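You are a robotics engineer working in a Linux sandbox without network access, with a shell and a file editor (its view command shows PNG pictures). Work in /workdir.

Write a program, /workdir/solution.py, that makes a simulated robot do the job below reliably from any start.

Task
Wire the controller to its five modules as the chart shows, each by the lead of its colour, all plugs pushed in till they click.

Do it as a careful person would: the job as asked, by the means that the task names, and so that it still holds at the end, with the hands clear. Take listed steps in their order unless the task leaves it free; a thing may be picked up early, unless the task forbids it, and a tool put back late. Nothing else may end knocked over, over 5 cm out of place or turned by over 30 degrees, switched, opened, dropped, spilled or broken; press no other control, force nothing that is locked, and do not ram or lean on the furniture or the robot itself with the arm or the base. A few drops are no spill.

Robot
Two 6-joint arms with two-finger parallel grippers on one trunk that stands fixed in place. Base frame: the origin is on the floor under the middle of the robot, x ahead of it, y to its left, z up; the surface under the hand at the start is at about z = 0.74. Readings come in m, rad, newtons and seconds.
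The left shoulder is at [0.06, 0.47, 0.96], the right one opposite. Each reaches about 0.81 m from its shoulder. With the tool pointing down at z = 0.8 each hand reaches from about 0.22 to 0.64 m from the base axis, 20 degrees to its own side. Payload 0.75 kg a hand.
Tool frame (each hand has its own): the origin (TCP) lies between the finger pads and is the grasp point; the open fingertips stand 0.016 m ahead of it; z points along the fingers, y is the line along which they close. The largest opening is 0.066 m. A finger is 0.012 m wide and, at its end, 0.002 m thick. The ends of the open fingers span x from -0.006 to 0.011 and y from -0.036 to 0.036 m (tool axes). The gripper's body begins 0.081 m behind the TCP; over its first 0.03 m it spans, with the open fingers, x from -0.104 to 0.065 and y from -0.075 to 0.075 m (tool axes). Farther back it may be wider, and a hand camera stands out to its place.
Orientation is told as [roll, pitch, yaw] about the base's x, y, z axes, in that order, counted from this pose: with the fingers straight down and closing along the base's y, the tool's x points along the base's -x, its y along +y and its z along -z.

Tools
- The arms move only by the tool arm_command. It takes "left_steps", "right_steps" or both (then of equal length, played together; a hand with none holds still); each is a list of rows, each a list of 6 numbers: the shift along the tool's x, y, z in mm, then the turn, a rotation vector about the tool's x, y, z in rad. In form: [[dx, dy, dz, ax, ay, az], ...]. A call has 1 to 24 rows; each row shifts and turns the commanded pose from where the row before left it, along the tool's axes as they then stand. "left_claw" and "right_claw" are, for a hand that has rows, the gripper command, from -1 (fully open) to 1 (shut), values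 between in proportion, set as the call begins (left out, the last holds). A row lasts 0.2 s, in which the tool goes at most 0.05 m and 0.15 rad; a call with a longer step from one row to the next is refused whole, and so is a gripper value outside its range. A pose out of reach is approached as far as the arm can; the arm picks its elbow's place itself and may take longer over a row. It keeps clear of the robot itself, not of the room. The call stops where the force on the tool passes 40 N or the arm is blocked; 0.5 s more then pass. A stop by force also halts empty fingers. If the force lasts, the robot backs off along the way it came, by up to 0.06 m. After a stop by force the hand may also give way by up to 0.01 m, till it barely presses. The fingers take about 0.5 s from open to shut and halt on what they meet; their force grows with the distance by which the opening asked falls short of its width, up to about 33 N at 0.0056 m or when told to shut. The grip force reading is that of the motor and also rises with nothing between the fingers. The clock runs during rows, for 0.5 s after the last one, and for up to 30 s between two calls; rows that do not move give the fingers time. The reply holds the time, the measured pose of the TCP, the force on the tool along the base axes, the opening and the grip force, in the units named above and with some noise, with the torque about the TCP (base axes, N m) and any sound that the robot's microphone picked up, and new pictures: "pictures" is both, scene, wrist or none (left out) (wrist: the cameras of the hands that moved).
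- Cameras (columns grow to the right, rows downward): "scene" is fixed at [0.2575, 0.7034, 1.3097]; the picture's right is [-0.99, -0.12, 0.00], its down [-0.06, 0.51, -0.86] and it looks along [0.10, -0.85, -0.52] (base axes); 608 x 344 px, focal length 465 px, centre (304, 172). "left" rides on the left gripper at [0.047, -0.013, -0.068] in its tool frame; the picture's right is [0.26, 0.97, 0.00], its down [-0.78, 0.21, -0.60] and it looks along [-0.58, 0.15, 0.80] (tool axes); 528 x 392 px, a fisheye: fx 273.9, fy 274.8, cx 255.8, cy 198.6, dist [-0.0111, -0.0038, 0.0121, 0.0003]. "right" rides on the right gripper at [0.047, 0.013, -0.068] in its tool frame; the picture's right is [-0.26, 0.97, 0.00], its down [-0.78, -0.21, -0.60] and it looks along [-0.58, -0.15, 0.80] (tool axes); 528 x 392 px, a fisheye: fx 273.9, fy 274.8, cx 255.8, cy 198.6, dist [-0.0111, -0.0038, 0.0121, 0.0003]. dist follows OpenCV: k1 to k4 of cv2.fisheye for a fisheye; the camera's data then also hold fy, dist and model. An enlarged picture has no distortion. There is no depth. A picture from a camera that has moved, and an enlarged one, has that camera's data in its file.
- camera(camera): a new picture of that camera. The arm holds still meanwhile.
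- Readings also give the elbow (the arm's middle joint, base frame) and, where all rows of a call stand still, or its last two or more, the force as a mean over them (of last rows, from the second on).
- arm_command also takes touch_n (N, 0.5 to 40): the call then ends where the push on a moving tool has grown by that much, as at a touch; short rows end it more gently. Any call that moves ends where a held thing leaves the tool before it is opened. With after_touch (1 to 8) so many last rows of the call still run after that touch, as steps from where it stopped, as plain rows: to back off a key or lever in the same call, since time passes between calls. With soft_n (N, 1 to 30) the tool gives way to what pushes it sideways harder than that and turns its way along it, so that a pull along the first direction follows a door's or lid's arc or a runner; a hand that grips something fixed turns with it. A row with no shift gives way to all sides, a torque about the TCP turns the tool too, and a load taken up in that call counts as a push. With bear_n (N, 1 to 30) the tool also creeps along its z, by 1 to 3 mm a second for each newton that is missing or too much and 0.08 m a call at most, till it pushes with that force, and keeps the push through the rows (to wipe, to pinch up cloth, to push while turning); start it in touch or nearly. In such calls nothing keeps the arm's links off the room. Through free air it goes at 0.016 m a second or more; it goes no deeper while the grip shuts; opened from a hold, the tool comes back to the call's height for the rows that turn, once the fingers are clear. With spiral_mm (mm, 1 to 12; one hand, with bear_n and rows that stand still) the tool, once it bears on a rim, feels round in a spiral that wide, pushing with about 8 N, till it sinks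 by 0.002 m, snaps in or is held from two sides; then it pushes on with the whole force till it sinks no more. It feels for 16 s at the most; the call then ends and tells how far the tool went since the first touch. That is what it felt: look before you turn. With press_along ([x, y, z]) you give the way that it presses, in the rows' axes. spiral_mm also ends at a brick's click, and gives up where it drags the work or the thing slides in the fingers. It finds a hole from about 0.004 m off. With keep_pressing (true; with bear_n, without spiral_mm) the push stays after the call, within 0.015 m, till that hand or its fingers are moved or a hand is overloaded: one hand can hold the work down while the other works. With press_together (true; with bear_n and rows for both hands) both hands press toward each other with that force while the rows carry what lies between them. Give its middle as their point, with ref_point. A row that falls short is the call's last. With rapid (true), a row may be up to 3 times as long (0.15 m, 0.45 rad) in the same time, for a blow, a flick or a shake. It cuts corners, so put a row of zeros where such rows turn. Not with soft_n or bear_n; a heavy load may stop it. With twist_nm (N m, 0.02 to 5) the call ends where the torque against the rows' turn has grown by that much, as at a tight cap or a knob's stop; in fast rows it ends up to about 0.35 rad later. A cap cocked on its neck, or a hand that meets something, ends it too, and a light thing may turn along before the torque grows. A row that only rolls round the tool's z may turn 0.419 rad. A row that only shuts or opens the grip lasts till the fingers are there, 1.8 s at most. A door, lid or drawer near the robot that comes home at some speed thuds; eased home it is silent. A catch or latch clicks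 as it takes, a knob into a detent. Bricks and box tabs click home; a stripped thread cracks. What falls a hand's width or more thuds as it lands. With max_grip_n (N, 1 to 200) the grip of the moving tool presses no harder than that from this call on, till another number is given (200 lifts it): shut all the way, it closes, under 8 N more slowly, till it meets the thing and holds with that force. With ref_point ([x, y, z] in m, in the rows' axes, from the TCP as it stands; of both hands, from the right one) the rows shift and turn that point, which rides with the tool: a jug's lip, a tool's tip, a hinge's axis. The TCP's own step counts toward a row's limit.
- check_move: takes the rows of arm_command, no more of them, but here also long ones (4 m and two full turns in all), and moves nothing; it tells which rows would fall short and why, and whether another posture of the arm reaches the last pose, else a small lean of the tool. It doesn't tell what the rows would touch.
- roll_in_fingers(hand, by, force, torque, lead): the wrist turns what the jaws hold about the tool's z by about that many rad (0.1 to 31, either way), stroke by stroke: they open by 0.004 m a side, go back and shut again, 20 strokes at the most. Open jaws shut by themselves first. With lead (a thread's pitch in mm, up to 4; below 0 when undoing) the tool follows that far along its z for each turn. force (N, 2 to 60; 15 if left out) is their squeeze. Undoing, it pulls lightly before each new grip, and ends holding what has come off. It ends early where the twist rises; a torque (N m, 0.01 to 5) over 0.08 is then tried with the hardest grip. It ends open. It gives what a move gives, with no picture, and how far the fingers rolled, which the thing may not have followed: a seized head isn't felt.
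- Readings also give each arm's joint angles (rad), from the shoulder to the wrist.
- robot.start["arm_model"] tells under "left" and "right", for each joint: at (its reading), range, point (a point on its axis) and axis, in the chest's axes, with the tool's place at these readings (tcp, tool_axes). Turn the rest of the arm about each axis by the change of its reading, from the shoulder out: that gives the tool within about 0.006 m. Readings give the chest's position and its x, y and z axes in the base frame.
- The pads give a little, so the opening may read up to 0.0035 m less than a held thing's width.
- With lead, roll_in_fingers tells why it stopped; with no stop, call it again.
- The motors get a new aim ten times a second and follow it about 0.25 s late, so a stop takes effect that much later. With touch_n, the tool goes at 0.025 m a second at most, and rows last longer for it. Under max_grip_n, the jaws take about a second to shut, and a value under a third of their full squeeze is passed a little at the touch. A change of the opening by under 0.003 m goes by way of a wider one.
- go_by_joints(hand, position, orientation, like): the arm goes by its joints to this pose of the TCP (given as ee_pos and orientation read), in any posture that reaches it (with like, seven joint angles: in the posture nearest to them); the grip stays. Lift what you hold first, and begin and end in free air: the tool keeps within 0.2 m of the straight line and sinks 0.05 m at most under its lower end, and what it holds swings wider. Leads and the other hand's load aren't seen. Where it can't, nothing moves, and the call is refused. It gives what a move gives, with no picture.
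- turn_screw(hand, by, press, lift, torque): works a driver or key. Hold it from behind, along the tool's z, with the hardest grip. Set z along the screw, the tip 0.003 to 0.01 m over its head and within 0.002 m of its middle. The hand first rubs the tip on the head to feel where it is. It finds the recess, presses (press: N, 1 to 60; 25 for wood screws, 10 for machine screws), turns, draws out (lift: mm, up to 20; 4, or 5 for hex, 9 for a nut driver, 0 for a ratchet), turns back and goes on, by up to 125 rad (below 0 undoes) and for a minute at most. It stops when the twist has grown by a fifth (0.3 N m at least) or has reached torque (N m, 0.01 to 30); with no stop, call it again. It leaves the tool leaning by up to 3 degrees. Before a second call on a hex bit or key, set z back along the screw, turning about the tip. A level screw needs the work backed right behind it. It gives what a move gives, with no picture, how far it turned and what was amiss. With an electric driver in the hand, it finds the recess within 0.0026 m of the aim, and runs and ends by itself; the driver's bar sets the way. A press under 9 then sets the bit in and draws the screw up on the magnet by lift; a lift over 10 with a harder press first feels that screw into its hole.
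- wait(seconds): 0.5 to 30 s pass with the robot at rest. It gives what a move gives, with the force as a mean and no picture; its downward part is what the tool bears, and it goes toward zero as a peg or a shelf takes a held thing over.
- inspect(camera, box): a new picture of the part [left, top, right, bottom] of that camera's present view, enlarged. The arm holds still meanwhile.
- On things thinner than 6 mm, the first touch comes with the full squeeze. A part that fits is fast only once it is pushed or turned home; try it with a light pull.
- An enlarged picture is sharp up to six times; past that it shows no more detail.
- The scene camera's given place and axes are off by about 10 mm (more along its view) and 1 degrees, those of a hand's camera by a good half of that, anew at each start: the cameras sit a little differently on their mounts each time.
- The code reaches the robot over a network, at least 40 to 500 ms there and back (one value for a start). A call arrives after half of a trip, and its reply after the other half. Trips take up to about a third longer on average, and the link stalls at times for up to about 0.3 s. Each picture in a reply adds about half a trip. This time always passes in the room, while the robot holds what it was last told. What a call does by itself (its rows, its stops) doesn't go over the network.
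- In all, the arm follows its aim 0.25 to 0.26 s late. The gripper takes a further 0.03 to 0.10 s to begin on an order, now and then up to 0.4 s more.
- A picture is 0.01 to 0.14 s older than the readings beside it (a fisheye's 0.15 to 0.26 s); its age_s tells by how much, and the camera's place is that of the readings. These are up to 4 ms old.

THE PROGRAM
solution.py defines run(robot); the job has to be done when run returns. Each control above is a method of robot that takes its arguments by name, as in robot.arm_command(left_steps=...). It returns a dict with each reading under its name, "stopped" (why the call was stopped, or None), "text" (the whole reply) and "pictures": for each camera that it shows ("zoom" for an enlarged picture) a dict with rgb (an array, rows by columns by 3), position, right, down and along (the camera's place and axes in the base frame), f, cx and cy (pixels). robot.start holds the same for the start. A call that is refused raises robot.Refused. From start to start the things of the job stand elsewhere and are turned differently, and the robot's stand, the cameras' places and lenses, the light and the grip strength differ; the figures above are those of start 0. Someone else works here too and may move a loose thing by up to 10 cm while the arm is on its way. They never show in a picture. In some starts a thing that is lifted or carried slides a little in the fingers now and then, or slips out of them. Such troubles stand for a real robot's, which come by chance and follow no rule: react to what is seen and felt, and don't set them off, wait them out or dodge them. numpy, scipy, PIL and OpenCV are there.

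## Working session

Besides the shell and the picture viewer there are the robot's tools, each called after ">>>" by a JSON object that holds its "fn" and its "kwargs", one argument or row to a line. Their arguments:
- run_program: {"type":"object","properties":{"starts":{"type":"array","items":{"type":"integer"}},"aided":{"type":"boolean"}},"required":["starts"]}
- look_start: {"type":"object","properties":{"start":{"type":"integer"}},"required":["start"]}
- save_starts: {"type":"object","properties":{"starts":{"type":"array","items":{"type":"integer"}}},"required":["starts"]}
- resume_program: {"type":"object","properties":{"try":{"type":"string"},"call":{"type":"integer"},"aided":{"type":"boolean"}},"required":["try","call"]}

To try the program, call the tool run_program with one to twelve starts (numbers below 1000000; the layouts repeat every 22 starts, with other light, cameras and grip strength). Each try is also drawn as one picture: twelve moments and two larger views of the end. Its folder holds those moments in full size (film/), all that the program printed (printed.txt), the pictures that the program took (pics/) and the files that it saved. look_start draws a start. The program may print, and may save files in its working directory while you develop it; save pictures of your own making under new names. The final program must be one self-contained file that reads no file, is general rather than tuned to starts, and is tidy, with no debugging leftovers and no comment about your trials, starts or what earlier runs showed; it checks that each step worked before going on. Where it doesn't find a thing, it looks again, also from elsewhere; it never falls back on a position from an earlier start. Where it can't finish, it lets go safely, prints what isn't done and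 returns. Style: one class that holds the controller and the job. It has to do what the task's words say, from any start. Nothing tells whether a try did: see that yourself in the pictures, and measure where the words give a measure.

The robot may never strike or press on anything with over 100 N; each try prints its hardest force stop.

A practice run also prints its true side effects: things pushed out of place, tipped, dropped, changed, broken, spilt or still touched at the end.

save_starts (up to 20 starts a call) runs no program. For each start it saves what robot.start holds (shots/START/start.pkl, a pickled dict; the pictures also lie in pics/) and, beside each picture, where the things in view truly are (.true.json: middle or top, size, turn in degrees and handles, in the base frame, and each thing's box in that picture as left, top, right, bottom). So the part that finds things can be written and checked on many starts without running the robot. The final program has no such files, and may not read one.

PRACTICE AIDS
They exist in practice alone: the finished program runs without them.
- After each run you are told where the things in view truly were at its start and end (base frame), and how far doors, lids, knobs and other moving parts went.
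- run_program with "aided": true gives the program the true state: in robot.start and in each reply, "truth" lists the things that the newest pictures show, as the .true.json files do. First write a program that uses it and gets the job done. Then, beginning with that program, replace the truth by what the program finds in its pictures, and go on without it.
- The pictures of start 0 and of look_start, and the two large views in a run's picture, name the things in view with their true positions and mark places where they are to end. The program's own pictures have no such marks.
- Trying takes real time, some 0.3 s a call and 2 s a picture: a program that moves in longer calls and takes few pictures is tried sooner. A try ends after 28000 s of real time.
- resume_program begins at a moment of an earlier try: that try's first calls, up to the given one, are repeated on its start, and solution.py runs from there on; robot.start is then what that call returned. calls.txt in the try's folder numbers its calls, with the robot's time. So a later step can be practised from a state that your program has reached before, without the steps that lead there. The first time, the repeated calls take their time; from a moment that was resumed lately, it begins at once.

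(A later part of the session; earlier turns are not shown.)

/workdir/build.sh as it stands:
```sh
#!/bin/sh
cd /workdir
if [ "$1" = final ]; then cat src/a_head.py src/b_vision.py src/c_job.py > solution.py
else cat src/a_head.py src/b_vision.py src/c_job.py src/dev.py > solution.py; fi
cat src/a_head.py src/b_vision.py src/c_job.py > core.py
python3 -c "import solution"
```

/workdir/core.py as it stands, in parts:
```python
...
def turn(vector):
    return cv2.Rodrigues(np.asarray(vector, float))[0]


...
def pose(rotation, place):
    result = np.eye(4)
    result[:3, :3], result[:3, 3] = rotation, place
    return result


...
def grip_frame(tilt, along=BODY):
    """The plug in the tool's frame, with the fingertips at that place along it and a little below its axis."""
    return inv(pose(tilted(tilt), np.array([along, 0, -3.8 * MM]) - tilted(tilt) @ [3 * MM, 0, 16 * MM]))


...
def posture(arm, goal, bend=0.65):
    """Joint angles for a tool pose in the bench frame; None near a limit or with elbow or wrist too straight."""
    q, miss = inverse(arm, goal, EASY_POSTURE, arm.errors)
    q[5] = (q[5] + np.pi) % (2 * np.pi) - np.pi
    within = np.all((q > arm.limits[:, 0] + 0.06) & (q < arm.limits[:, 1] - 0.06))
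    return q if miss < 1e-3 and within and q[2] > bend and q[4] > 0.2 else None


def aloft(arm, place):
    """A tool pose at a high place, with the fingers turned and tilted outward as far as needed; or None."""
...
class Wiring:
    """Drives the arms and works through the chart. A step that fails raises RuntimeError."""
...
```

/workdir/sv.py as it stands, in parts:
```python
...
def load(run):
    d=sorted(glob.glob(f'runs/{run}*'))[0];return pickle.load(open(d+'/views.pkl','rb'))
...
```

```bash
cd /workdir && sed -n 420,570p src/c_job.py; cat src/dev.py
```

```text
        for place in partner:
            distance = norm(SPOTS - place, axis=1)
            cost += 2 * np.maximum(distance - 0.3, 0) + 5 * np.maximum(0.07 - distance, 0)
        if name:
            taker = min((arm for arm in self.arms if self.roll_for(arm, name, grip_frame(20)) is not None),
                        key=lambda arm: arm is not self.nearer_arm(SOCKETS[name] * MM), default=self.arms[0])
            cost += 0.45 * abs(SPOTS[:, 1] - SOCKETS[name] * MM)
            cost += 10 * np.maximum(overreach(taker, SPOTS, SPOT_AXES, grip_frame(20)) + 0.015, 0)
        return (lying(*SPOTS[best, :2], SPOT_YAWS[best]) for best in np.argsort(cost)[:1500])

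    def free_spot(self, plug, arm, grip, name, partner):
        """Where to lay the held plug, so that its cable trails behind it."""
        trail = SPOTS - apply(plug.frame, -0.17 * X)
        cost = (0.4 * norm(SPOTS - plug.frame[:3, 3], axis=1) + 0.4 * np.maximum(0.17 - norm(trail, axis=1), 0)
                + 0.12 * (1 - (unit(trail) * SPOT_AXES).sum(1)) + 0.01 * abs(SPOT_YAWS)
                + 10 * np.maximum(overreach(arm, SPOTS, SPOT_AXES, grip), 0))
        for spot in self.spots(plug.colour, name, partner, cost):
            if self.can_hold(arm, spot, grip) and (not name or self.direct(self.grips(spot, TILTS[:2]), name)):
                return spot
        raise RuntimeError("there is no room for the plug")

    def landing(self, colour, arm, name, partner):
        """Where to let down the far plug of a hanging lead: beside the held one, on the side of its socket."""
        side = 2 * CHART[colour].index(name) - 1
        cost = (0.1 * abs(SPOT_YAWS - side * 0.7) + 0.5 * abs(SPOTS[:, 0] + 0.16)
                + 2 * np.maximum(0.08 - side * (SPOTS[:, 1] - partner[1]), 0) + 2 * np.maximum(SPOTS[:, 1] - 0.22, 0)
                + 10 * np.maximum(overreach(arm, SPOTS, SPOT_AXES, grip_frame(0)) - 0.1, 0))
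        for spot in self.spots(colour, name, [partner], cost):
            if all(aloft(arm, spot[:3, 3] * [1, 1, 0] + height * Z) is not None for height in (HANGING_HEIGHT, 0.47)):
                return spot
        raise RuntimeError("there is no room for the lead")

    def plan(self):
        """Orders the leads: those that are in or begun first, the rest so that the fewest plugs get covered."""
        covered = [(plug.colour, colour) for plug in self.loose for colour in CHART
                   if in_loop(colour, apply(plug.frame, PLUG_LINE))]

        def trouble(order):
            return ([(len(self.open_sockets(colour)) > 0, self.setbacks[colour] // 6, len(self.open_sockets(colour)),
                      colour != self.on_top) for colour in order],
                    sum(order.index(over) < order.index(under) for under, over in covered))

        self.order = min(itertools.permutations(CHART), key=trouble)

    def next_plug(self):
        """The plug to handle now and its socket."""
        self.plan()
        self.colour = next(colour for colour in self.order if self.open_sockets(colour))
        sockets = self.open_sockets(self.colour)
        plugs = sorted((plug for plug in self.loose if plug.colour == self.colour), key=lambda plug: plug.frame[1, 3])
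        if not plugs:
            self.in_doubt |= self.setbacks[self.colour] % 3 == 1
            raise RuntimeError(f"no {self.colour} plug was found")
        if len(plugs) == 1:
            return plugs[0], min(sockets, key=lambda name: abs(SOCKETS[name] * MM - plugs[0].frame[1, 3]))

        def strain(end):
            if self.on_top != self.colour:
                direct = [grip[2, 0] for _, grip in self.direct(self.grips(plugs[end].frame, TILTS), sockets[end])]
                inner = self.nearer_arm(plugs[end].frame[1, 3]) is self.arms[end]
                return abs(min(direct, default=1) - 0.3) + 0.1 * inner - 3 * plugs[end].score
            span = socket_place(sockets[end]) - plugs[1 - end].frame[:3, 3]
            return (max(norm(span) - 0.3, 0.01 * norm(span)) + 10 * max(0.025 - span[1] * (2 * end - 1), 0)
                    + 5 * max(0.055 - norm((span - 0.08 * X)[:2]), 0))

        end = sorted((0, 1), key=strain)[self.setbacks[self.colour] // 3 % 2]
        return plugs[end], sockets[end]

    def direct(self, ways, name):
        """Those ways to grip a plug with which the hand also gets to the socket."""
        return [(arm, grip) for arm, grip in ways if 0.2 < grip[2, 0] < 0.5 and self.roll_for(arm, name, grip) is not None]

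    def handle(self, plug, name):
        """Puts a plug into its socket or, failing that, where the next attempt is easier."""
        setbacks = self.setbacks[plug.colour]
        ways = self.grips(plug.frame, TILTS)
        if not ways or setbacks % 3 == 2:
            self.setbacks[plug.colour] += 1
            self.pull_out(plug)
            return
        others = [other for other in self.open_sockets(plug.colour) if other != name and self.on_top != plug.colour]
        partner = [] if others else self.partner(plug)
        drags = any(norm(place - socket_place(name)) > 0.37 and norm(place - plug.frame[:3, 3]) < 0.2 for place in partner)
        direct = [] if drags else self.direct(ways, name)
        arm, grip = (direct or ways)[min(setbacks // 3, len(direct or ways) - 1)]
        spot = at_socket(name, 0) if direct else self.free_spot(plug, arm, grip, name, partner)
        landings = [self.landing(plug.colour, arm, other, spot[:3, 3]) for other in others]
        self.pick(arm, plug, grip)
        for landing in landings:
            self.draw_clear(arm, plug, landing)
        if direct:
            self.insert(arm, name)
            self.setbacks[plug.colour] = 0
        else:
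            self.lay_down(arm, spot)

    def recover(self, reason):
        """Lays down what a hand still holds, and parks the hands."""
        self.setbacks[self.colour] += 1
        for arm in self.arms:
            try:
                if arm.plug and arm.opening > 0.009:
                    if apply(self.tool(arm) @ arm.held, PIN_TIP)[0] > -8 * MM and self.tool(arm)[2, 3] > 0.025:
                        self.move(arm, shifted(self.tool(arm), -0.025 * X))
                    level = levelled(self.tool(arm) @ arm.held)
                    arm.held = inv(self.tool(arm)) @ level
                    self.lay_down(arm, self.free_spot(arm.plug, arm, arm.held, None, self.partner(arm.plug)))
            except RuntimeError:
                pass
            if not arm.resting:
                self.let_go(arm)
                self.rest(arm)

    def advance(self):
        """One step of the job."""
        if self.in_doubt:
            for plug, name in self.check_sockets():
                self.colour = plug.colour
                self.handle(plug, name)
                return
            self.in_doubt = False
        else:
            self.survey()
            self.handle(*self.next_plug())
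            self.in_doubt |= len(self.seated) == len(SOCKETS)

    def work(self):
        for arm in self.arms:
            self.rest(arm)
        for arm in self.arms:
            self.calibrate(arm)
        for _ in range(60):
            if len(self.seated) == len(SOCKETS) and not self.in_doubt:
                break
            try:
                self.advance()
            except RuntimeError as reason:
                self.recover(reason)
        for arm in self.arms:
            self.rest(arm)


def run(robot):
    Wiring(robot).work()


# ================================================================ development wrapper
import pickle, time, traceback, os
np.set_printoptions(precision=1, suppress=True, linewidth=170)
LOG = None
LAST = Record(view=None, n=0, calls=0, t=0)
def say(*x):
    print(f'[{LAST.calls} {LAST.t:.0f}s v{LAST.n}]', *x, file=LOG, flush=True)
def brief(frame):
    return f'({frame[0,3]*1000:.0f},{frame[1,3]*1000:.0f},{frame[2,3]*1000:.0f} yaw {np.degrees(np.arctan2(frame[1,0],frame[0,0])):.0f})'
_fit_plug, _fit_faces = fit_plug, fit_faces
def fit_plug(view, frame, colour, spread):
    f = _fit_plug(view, frame, colour, spread)
    view.notes.append(('plug', f.frame, f.hits, f.on_edge, view.camera.copy(), colour))
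    return f
def fit_faces(view, camera, spread, reaches):
    f = _fit_faces(view, camera, spread, reaches)
    view.notes.append(('faces', f.camera, f.hits, f.on_edge, f.share, dict(f.holes)))
    return f
class Dev(Wiring):
    views = []
    def read(self, reply):
        if 'pictures' in reply and reply is not self.robot.start or reply is not self.robot.start: LAST.calls += 1
        LAST.reply = reply
        LAST.t = reply.get('time_s', LAST.t)
        if reply.get('heard'): say('HEARD', reply['heard'])
        if reply.get('stopped'): say('STOP', reply['stopped'][:110], [l for l in reply['text'].split('\n') if 'went' in l])
        if reply.get('truth'): self.truth = reply['truth']
        return super().read(reply)
    def look(self, arm, box=None):
        v = super().look(arm, box); v.notes = []; LAST.n += 1
        v.tag = f'{LAST.n} {arm.name[0]} {traceback.extract_stack()[-2].name}'; v.q = arm.q; v.mount = arm.mount; v.hand = arm.name; v.errors = arm.errors; v.call = LAST.calls
        v.truth = getattr(self, 'truth', None)
        self.slim(); self.views.append(v)
        return v
    def slim(self):
        for k, v in enumerate(self.views[:-3]):
            if hasattr(v, 'rays'):
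                d = dict(v.__dict__); d['rgb'] = v.rgb.astype(np.uint8)
                for key in ('rays', 'maps', 'hidden'): d.pop(key, None)
                self.views[k] = Record(**d)
    def move(self, arm, goal, tolerance=None, opening=None):
        c = LAST.calls
        super().move(arm, goal, tolerance, opening)
        left = gap(self.tool(arm), goal)
        if self.lifting: self.robot.camera(camera='scene'); LAST.calls += 1; say('   aloft', brief(goal), round(np.degrees(np.arccos(-goal[2, 2]))), left[:3] * 1000, LAST.reply[arm.name + '_contact_force'])
        if tolerance and norm(left[:3]) > tolerance: say('   move off', left[:3] * 1000, 'tries', LAST.calls - c)
    def learn(self, arm, fit):
        before = gap(self.tool(arm) @ arm.mount, fit.camera)
        ok = super().learn(arm, fit)
        if not ok or norm(before[:3]) > 0.005: say('   learn', arm.name, ok, fit.hits, round(fit.share, 2), before[:3] * 1000, np.degrees(before[3:]))
        return ok
    def survey(self):
        super().survey()
        say('SURVEY', ' '.join(f'{p.colour[0]}{brief(p.frame)}{p.score:.2f}' for p in sorted(self.loose, key=lambda p: p.colour)))
        self.views[-1].loose = self.loose
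    def handle(self, plug, name):
        say('HANDLE', plug.colour, brief(plug.frame), name, ''.join(c[0] for c in self.order), self.setbacks[plug.colour])
        super().handle(plug, name)
    def pick(self, arm, plug, grip):
        say('  pick', arm.name, round(np.degrees(np.arcsin(grip[2, 0]))))
        return super().pick(arm, plug, grip)
    def pull_out(self, plug):
        say('  PULL'); super().pull_out(plug)
    def approach(self, arm, frame, grip, height, *a):
        say('   approach', brief(frame), round(height * 1000), max([n[2] for n in self.views[-1].notes] or [0]))
        return super().approach(arm, frame, grip, height, *a)
    def set_fingers(self, arm, opening):
        super().set_fingers(arm, opening)
        if opening == 0: say('   closed', arm.opening)
    def look_at_grip(self, arm):
        try:
            v = super().look_at_grip(arm)
        except RuntimeError:
            say('   in hand failed', [int(n[2]) for n in self.views[-1].notes], arm.opening); raise
        h = v.held = arm.held; v.tag = v.tag.split(' look')[0] + ' ' + traceback.extract_stack()[-2].name
        if 'pick' in v.tag: say('   held', h[:3, 3] * 1000, 'tilt', round(np.degrees(np.arcsin(h[2, 0])), 1), [int(n[2]) for n in v.notes])
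        return v
    def sight(self, arm):
        v = super().sight(arm); v.tag = v.tag[:-5] + traceback.extract_stack()[-2].name
        if 'survey' not in v.tag:
            f = max(v.notes, key=lambda n: n[2]); say('   sight', f[2], round(f[4], 2), gap(forward(arm, v.q, v.errors)[0] @ arm.mount, v.camera)[:3] * 1000)
        return v
    def measure_socket(self, arm, name, correction):
        c = super().measure_socket(arm, name, correction); v = self.views[-1]; f = v.notes[-1]
        tip = apply(self.tool(arm) @ arm.held, PIN_TIP); true = apply(inv(correction if c is None else c), tip)
        say('   line', 'tip', (true - socket_place(name)) * 1000, 'corr', (true - tip) * 1000, 'NOHOLE' if c is None else f'hole {f[5].get(name)} {f[2]}',
            'held', v.held[:3, 3] * 1000, round(np.degrees(np.arcsin(v.held[2, 0]))), max(n[2] for n in v.notes[:6]))
        return c
    def push(self, arm, lined_up):
        self.pushing = arm.held, lined_up
        try: return super().push(arm, lined_up)
        finally: self.pushing = None
    pushing = None
    def command(self, arm, rows, opening=None):
        super().command(arm, rows, opening)
        if self.pushing:
            held, lined = self.pushing
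            say('   push', (apply(self.tool(arm) @ held, PIN_TIP) - apply(lined @ held, PIN_TIP) - 0.004 * X) * 1000, np.degrees(gap(lined, self.tool(arm))[3:]), 'F', LAST.reply[arm.name + '_contact_force'])
    lifting = False
    def draw_clear(self, arm, plug, landing):
        say('  LIFT', brief(landing)); self.lifting = FILM
        try: super().draw_clear(arm, plug, landing)
        finally: self.lifting = False
    def lay_down(self, arm, spot):
        say('  lay', brief(spot)); super().lay_down(arm, spot)
    def check_sockets(self):
        before = set(self.seated); r = super().check_sockets()
        say('CHECK lost', before - self.seated, 'strays', [(n, round(p.out * 1000, 1)) for p, n in r]); return r
    fails = 0
    def recover(self, reason):
        say('SETBACK', reason); self.fails += 1; super().recover(reason)
    def advance(self):
        if self.fails >= MAX_FAILS or time.time() - self.began > MAX_REAL: raise KeyError('dev cap')
        super().advance()
MAX_FAILS, MAX_REAL, FILM = 5, 2400, True
def run(robot):
    global LOG
    LOG = open('log.txt', 'w'); t = time.time(); job = Dev(robot); job.began = t
    try:
        job.work()
    except Exception:
        say(traceback.format_exc()); print(traceback.format_exc()[-300:] if 'dev cap' not in traceback.format_exc() else 'dev cap')
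    say('END', sorted(job.seated), dict(job.heard), f'{time.time()-t:.0f}s real, {time.process_time():.0f}s cpu')
    print('seated', len(job.seated), dict(job.heard), 'setbacks', job.fails, f'{time.time()-t:.0f}s')
    job.views += [None] * 3; job.slim()
    pickle.dump((job.views[:-3], job.arms), open('views.pkl', 'wb'))
```

```bash
cd /workdir && cat lg.sh top.py t29.py; ls; ls runs | tail -20
```

```text
#!/bin/sh
# compact log: lg.sh run
cut -c1-200 runs/$1/log.txt | grep -v -E "sight|line |held |learn|aloft|approach|move off|SURVEY|^ |^Key|^$" | sed -E 's/^\[[0-9]+ [0-9]+s (v[0-9]+)\]/\1/' | awk '/ push /{s=substr($0, index($0,"push")+4); s=substr(s,1,index(s,"]")); gsub(/ +/," ",s); if (P) printf "%s", s; else printf "."; next} /HANDLE|CHECK|END/{printf "\n%s", $0; next} {$1=""; printf "%s", substr($0,1,70)}' P=$2; echo
# python3 top.py run [survey indices] [cols] [mm per px]
import sys,numpy as np,cv2,mont
from core import *
import sv
def topview(vs,px=2.0,z=0.006):
    g=np.stack(np.meshgrid(np.arange(0.0,-0.36,-px*MM),np.arange(0.31,-0.39,-px*MM),[z],indexing='ij'),-1)[:,:,0]
    im=np.zeros(g.shape);best=np.full(g.shape[:2],np.inf)
    for v in vs:
        v=sv.revive(v);p=project(v,apply(inv(v.camera),g));d=np.where(visible(v,p),norm(g-v.camera[:3,3],axis=-1),np.inf)
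        im=np.where((d<best)[...,None],sample(v.rgb,p)*130/np.median(v.rgb[100:300,150:400].mean(2)),im);best=np.minimum(best,d)
    im=np.ascontiguousarray(im.clip(0,255).astype(np.uint8)[:,:,::-1])
    for pl in getattr(vs[-1],'loose',[]):
        q=apply(pl.frame,np.array([[0.025,0,0],[0.04,0,0]]));P=[(int((0.31-a[1])/px/MM),int(-a[0]/px/MM)) for a in q]
        cv2.line(im,P[0],P[1],(255,0,255),1)
    return im
def surveys(V):
    out=[];cur=[]
    for v in V:
        if 'survey' in v.tag:
            cur.append(v)
            if hasattr(v,'loose'): out.append(cur);cur=[]
    return out
if __name__=='__main__':
    ims=[];tags=[]
    for run in sys.argv[1].split('+'):
        S=surveys(sv.load(run)[0]);ns=range(len(S))
        if len(sys.argv)>2 and sys.argv[2]!='all':
            ns=[]
            for t in sys.argv[2].split(','):
                a=t.split(':');ns+=list(range(int(a[0]),int(a[-1])+1))
        px=float(sys.argv[4]) if len(sys.argv)>4 else 1.8
        for n in ns:
            if -len(S)<=n<len(S): ims.append(topview(S[n],px));tags.append(f'{run[4:]} #{n} v{S[n][-1].tag.split()[0]}')
    mont.mont(ims,'tmp/m.png',int(sys.argv[3]) if len(sys.argv)>3 else 4,1,tags)
# offline planning test on the true layouts
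import pickle,numpy as np,time,sys
from core import *
L=pickle.load(open('tmp/layouts.pkl','rb'))
FIX={20:0.14,21:0.09,17:-0.01}
class R: pass
for s,(y0,T) in L.items():
    y0=FIX.get(s,y0);r=R();r.start=pickle.load(open(f'shots/{s}/start.pkl','rb'));w=Wiring(r)
    for a in w.arms: a.errors[9:]=[-0.523,-y0,-0.74]
    w.loose=[Record(colour=t['name'].split()[0],frame=lying(t['centre'][0]-0.523,t['centre'][1]-y0,np.radians(t['yaw']+90)),score=1) for t in T if 'plug' in t['name']]
    w.top_view={n:np.full(CELLS.shape[:2],float(n=='bench')) for n in ['bench',*CHART]}
    out=[];t0=time.time();b=lambda f:f'({f[0,3]*1000:.0f},{f[1,3]*1000:.0f},{np.degrees(np.arctan2(f[1,0],f[0,0])):.0f})'
    def pick(arm,plug,grip): arm.plug=plug;w.tilt=round(np.degrees(np.arcsin(grip[2,0])))
    def insert(arm,name): w.seated.add(name);w.loose=[p for p in w.loose if p is not arm.plug];out.append(name.replace(' ','')[:4]+('' if w.tilt==20 else f'/{w.tilt}'))
    def lay(arm,spot): out.append(f'{arm.plug.colour[0]}>{b(spot)}');arm.plug.frame=spot
    def pull(plug): out.append('PULL'+plug.colour[0]+b(plug.frame));plug.frame=shifted(plug.frame,-0.05*plug.frame[:3,0])
    def clear(arm,plug,landing):
        Wiring.draw_clear(w,arm,plug,landing)
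        for p in w.loose:
            if p.colour==plug.colour and p is not plug: p.frame=landing
        out.append(f'|{plug.colour[0]}{arm.name[0]}^{b(landing)}')
    w.move=lambda *a: None; w.draw_clear=clear
    w.pick,w.insert,w.lay_down,w.pull_out=pick,insert,lay,pull
    try:
        for _ in range(25):
            if len(w.seated)==10: break
            w.handle(*w.next_plug())
    except RuntimeError as e: out.append(str(e))
    print(s,y0,' '.join(out),f'{time.time()-t0:.0f}s')
build.sh
core.py
crop.py
data.py
e1.py
e2.py
e3.py
kin.py
lay.py
lg.sh
lib0.py
lib1.py
mont.py
pics
plot.py
ps.py
ps2.py
runs
scn.py
shots
show.py
solution.py
src
src_016
start0
sv.py
t1.py
t10.py
t11.py
t12.py
t13.py
t14.py
t15.py
t2.py
t20.py
t21.py
t22.py
t23.py
t24.py
t25.py
t26.py
t27.py
t28.py
t29.py
t3.py
t30.py
t31.py
t4.py
t5.py
t6.py
t7.py
t8.py
t9.py
tmp
top.py
vis0.py
vis1.py
vis2.py
vis3.py
vis4.py
015_start3
015_start7
015_start9
016_start0
016_start1
016_start12
016_start18
016_start3
016_start4
016_start7
016_start9
017_start1
018_start0
018_start17
018_start3
018_start4
018_start6
018_start9
019_start2
019_start8
```

```bash
cd /workdir && sh build.sh && cat > t32.py <<'E'
import pickle,numpy as np
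from core import *
class R: pass
r=R();r.start=pickle.load(open('shots/0/start.pkl','rb'));w=Wiring(r)
for a in w.arms: a.errors[9:]=[-0.523,0,-0.74]
a=w.arms[0]
for x in (-0.2,-0.15,-0.1,-0.06):
  for z in (0.14,0.2,0.31,0.44,0.51):
    out=[]
    for y in (-0.25,-0.2,-0.15,-0.1,-0.05,0,0.1,0.2,0.3,0.4):
        t=aloft(a,np.array([x,y,z]))
        out.append('   --   ' if t is None else f'{np.degrees(np.arctan2(t[1,2],t[0,2])):4.0f}/{np.degrees(np.arccos(-t[2,2])):3.0f}')
    print(x,z,' '.join(out))
for y in (-0.05,-0.03,-0.01,0.01,0.03,0.05,0.1):
    print(y,[None if (q:=posture(a,pose(turn(r_*X),[-0.015,y,0.04])@inv(grip_frame(t)),0.1)) is None else round(q[2],2) for t in (16,20,28) for r_ in (0,-0.2)])
E
python3 t32.py
```

```text
-0.2 0.14    --     -41/ 47  -20/ 39  -20/ 23  -19/ 23  -18/ 23  -16/ 23  -14/ 23  -10/ 23   -4/ 23
-0.2 0.2  -70/ 60  -41/ 52  -20/ 44  -20/ 28  -19/ 28  -18/ 28  -16/ 28  -14/ 28  -10/ 28   -4/ 28
-0.2 0.31    --     -41/ 60  -20/ 60  -20/ 44  -19/ 36  -18/ 36  -16/ 36  -14/ 36  -10/ 36   -4/ 36
-0.2 0.44    --     -69/ 79  -40/ 71  -20/ 71  -19/ 55  -18/ 47  -16/ 47  -14/ 47  -10/ 47   -4/ 47
-0.2 0.51    --       --     -40/ 84  -20/ 84  -19/ 68  -18/ 52  -16/ 52  -14/ 52  -10/ 52   -4/ 52
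-0.15 0.14    --     -39/ 55  -19/ 47  -18/ 31  -18/ 23  -17/ 23  -15/ 23  -12/ 23   -9/ 23   -4/ 23
-0.15 0.2    --     -39/ 60  -19/ 52  -18/ 36  -18/ 28  -17/ 28  -15/ 28  -12/ 28   -9/ 28   -4/ 28
-0.15 0.31    --     -39/ 68  -19/ 68  -18/ 52  -18/ 36  -17/ 36  -15/ 36  -12/ 36   -9/ 36   -4/ 36
-0.15 0.44    --     -65/ 79  -38/ 71  -18/ 71  -18/ 55  -17/ 47  -15/ 47  -12/ 47   -9/ 47   -4/ 47
-0.15 0.51    --       --     -63/ 84  -37/ 76  -18/ 76  -17/ 60  -15/ 52  -12/ 52   -9/ 52   -4/ 52
-0.1 0.14    --       --     -36/ 47  -17/ 39  -17/ 23  -16/ 23  -14/ 23  -11/ 23   -8/ 23   -3/ 23
-0.1 0.2    --     -62/ 60  -36/ 52  -17/ 44  -17/ 28  -16/ 28  -14/ 28  -11/ 28   -8/ 28   -3/ 28
-0.1 0.31    --     -62/ 68  -36/ 60  -17/ 60  -17/ 36  -16/ 36  -14/ 36  -11/ 36   -8/ 36   -3/ 36
-0.1 0.44    --       --     -60/ 71  -17/ 79  -17/ 63  -16/ 47  -14/ 47  -11/ 47   -8/ 47   -3/ 47
-0.1 0.51    --       --       --     -35/ 84  -17/ 76  -16/ 68  -14/ 52  -11/ 52   -8/ 52   -3/ 52
-0.06 0.14    --       --     -34/ 55  -16/ 47  -16/ 31  -15/ 23  -13/ 23  -10/ 23   -7/ 23   -3/ 23
-0.06 0.2    --       --     -34/ 60  -16/ 52  -16/ 36  -15/ 28  -13/ 28  -10/ 28   -7/ 28   -3/ 28
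-0.06 0.31    --       --     -34/ 68  -16/ 68  -16/ 44  -15/ 36  -13/ 36  -10/ 36   -7/ 36   -3/ 36
-0.06 0.44    --       --     -57/ 79  -33/ 71  -16/ 71  -15/ 55  -13/ 47  -10/ 47   -7/ 47   -3/ 47
-0.06 0.51    --       --       --     -55/ 84  -16/ 84  -15/ 68  -13/ 52  -10/ 52   -7/ 52   -3/ 52
-0.05 [None, None, None, None, None, None]
-0.03 [None, None, None, np.float64(0.61), None, np.float64(0.81)]
-0.01 [None, np.float64(0.7), None, np.float64(0.81), np.float64(0.63), np.float64(0.96)]
0.01 [None, np.float64(0.87), np.float64(0.61), np.float64(0.96), np.float64(0.83), np.float64(1.09)]
0.03 [np.float64(0.69), np.float64(1.0), np.float64(0.81), np.float64(1.08), np.float64(0.98), np.float64(1.2)]
0.05 [np.float64(0.86), np.float64(1.11), np.float64(0.96), np.float64(1.18), np.float64(1.11), np.float64(1.3)]
0.1 [np.float64(1.16), np.float64(1.34), np.float64(1.23), np.float64(1.4), np.float64(1.36), np.float64(1.51)]
```

```bash
cd /workdir && cat ps2.py; python3 ps2.py 016 | tail -100 | cut -c1-150
```

```text
import re,glob,sys,numpy as np,sv
np.set_printoptions(precision=2,suppress=True,linewidth=170)
rows=[]
for run in sys.argv[1:]:
  for f in sorted(glob.glob(f'runs/{run}_*/log.txt')):
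    V=sv.load(f[5:-8])[0];cur=None;tip=None
    for l in open(f):
        m=re.search(r'HANDLE (\w+) \(.*\) (.*) \w{5} \d+',l)
        if m: sock=m.group(2);k=0
        if ' line tip' in l: tip=np.array(re.search(r'tip \[([^]]*)\]',l).group(1).split(),float);cur=None
        if ' push ' in l or 'HEARD snap' in l:
            n=int(re.search(r' v(\d+)\]',l).group(1))
            if cur is None: k+=1;cur=dict(run=f[5:-8],sock=sock,k=k,hand=V[n-1].hand,q=V[n-1].q,tip=tip,ok=False,w=[],n=n);rows.append(cur)
            if 'snap' in l: cur['ok']=True
            else: cur['w'].append(np.array(re.search(r'push \[([^]]*)\]',l).group(1).split(),float))
first=[r for r in rows if r['k']==1]
for lo,hi in ((0,0.8),(0.8,0.95),(0.95,1.1),(1.1,1.3),(1.3,1.6),(1.6,3)):
    g=[r for r in first if lo<=r['q'][2]<hi]
    if g: print(lo,hi,len(g),sum(r['ok'] for r in g),'first step',np.mean([r['w'][0]*[1,1 if r['hand']=='left' else -1,1] for r in g],0),np.std([r['w'][0]*[1,1 if r['hand']=='left' else -1,1] for r in g],0))
for r in first:
    if not r['ok']: print(r['run'],r['n'],r['sock'],r['hand'],r['q'],'tip',r['tip'],*r['w'][:3])
0 0.8 4 2 first step [ 2.1  -0.45 -0.25] [0.56 0.21 0.4 ]
0.8 0.95 9 8 first step [ 2.1  -0.61  0.43] [0.78 0.57 0.93]
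0.95 1.1 14 10 first step [ 1.85 -0.51  0.33] [0.87 0.59 0.88]
1.1 1.3 8 6 first step [ 1.9   0.01 -0.46] [0.6  0.5  1.06]
1.3 1.6 25 19 first step [ 2.38 -0.4   0.04] [0.78 0.44 0.9 ]
1.6 3 23 23 first step [ 2.6  -0.16 -0.13] [0.91 0.5  0.69]
016_start0 160 IN 2 left [ 0.82  0.84  1.19 -0.32  0.9   0.91] tip [-3.9  0.3 -0.8] [ 0.7  0.7 -2.1] [ 1.3 -2.3 -3.2] [ 1.4 -4.  -3.8]
016_start12 49 IN 1 right [0.85 1.1  0.72 0.11 0.83 0.98] tip [-4.6  0.5 -0.3] [ 1.5  0.6 -0.7] [ 2.5  1.9 -0.7] [ 7.2  2.9 -4.5]
016_start12 81 OUT 3 right [ 0.76  0.81  1.24 -0.21  0.9   1.01] tip [-3.9 -0.3  0.6] [ 1.3 -0.8 -1.7] [ 1.9  1.3 -2.8] [ 2.6  2.4 -5.2]
016_start3 65 SENSOR left [ 0.68  0.75  1.31 -0.08  0.96  0.74] tip [-4.   0.6 -0.2] [ 2.8  0.4 -1.3] [ 3.4 -1.6 -2. ] [ 3.9 -2.1 -2.3]
016_start3 77 IN 1 right [ 1.02  1.02  1.   -0.77  0.53  1.74] tip [-4.3 -0.  -1.1] [0.9 0.1 1.1] [ 4.3  1.4 -0.5] [ 5.4  2.  -1.7]
016_start3 100 IN 1 right [ 1.07  1.05  1.03 -1.17  0.59  2.14] tip [-3.6 -1.  -0.5] [2.9 1.  0.9] [ 8.6 -0.8 -0.3] [10.9 -0.5 -0.4]
016_start3 128 IN 1 left [ 0.89  0.79  1.35 -0.62  0.74  1.32] tip [-4.4  0.9 -0.7] [ 1.2 -1.2 -0.6] [ 1.9 -1.6 -1.4] [ 2.4 -1.9 -2.9]
016_start3 185 OUT 2 right [ 0.87  0.92  1.03 -0.33  0.97  1.06] tip [-4.9 -0.4 -0.6] [-0.2  0.7 -0.8] [ 0.4  2.1 -4.1] [ 5.1  1.2 -6.4]
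016_start4 52 SENSOR left [ 0.62  0.67  1.47 -0.12  0.87  0.61] tip [-4.5  0.6 -0.9] [ 3.3  0.2 -0.1] [ 4.9 -0.4  0.2] [ 5.7 -0.8 -3.6]
016_start4 65 SENSOR left [ 0.62  0.68  1.45 -0.1   0.9   0.59] tip [-4.5  0.1 -0.4] [ 4.2 -0.6  0.5] [ 5.6 -1.   0.6] [ 6.1 -1.   0.3]
016_start4 76 IN 1 left [ 0.83  0.7   1.51 -0.6   0.65  1.17] tip [-3.4  0.  -0.2] [ 1.5  0.1 -1.8] [ 1.7 -1.6 -4.4] [ 2.3 -1.8 -6.2]
016_start4 140 IN 2 right [ 0.96  1.09  0.78 -0.28  0.72  1.28] tip [-5.1 -0.7  0.5] [ 2.8  0.5 -0.3] [ 5.2  1.2 -1.4] [ 7.1  2.4 -4. ]
016_start9 59 OUT 3 right [ 0.87  1.01  0.88 -0.16  0.92  1.  ] tip [-4.2 -0.6 -0.4] [ 0.5  1.9 -1.3] [ 1.3  4.9 -2. ] [ 0.6  4.6 -2.2]
016_start9 72 VALVE right [ 0.84  0.91  1.05 -0.3   1.    1.02] tip [-4.2 -0.2  0.4] [ 1.   2.1 -1.2] [ 1.7  3.1 -2.3] [ 2.7  4.8 -7.2]
016_start9 205 OUT 1 left [ 0.82  0.77  1.37 -0.48  0.75  1.21] tip [-4.4  1.1  0.3] [ 1.  -0.6 -0.5] [ 1.7 -1.2 -2.2] [ 6.6 -0.9 -5.4]
```

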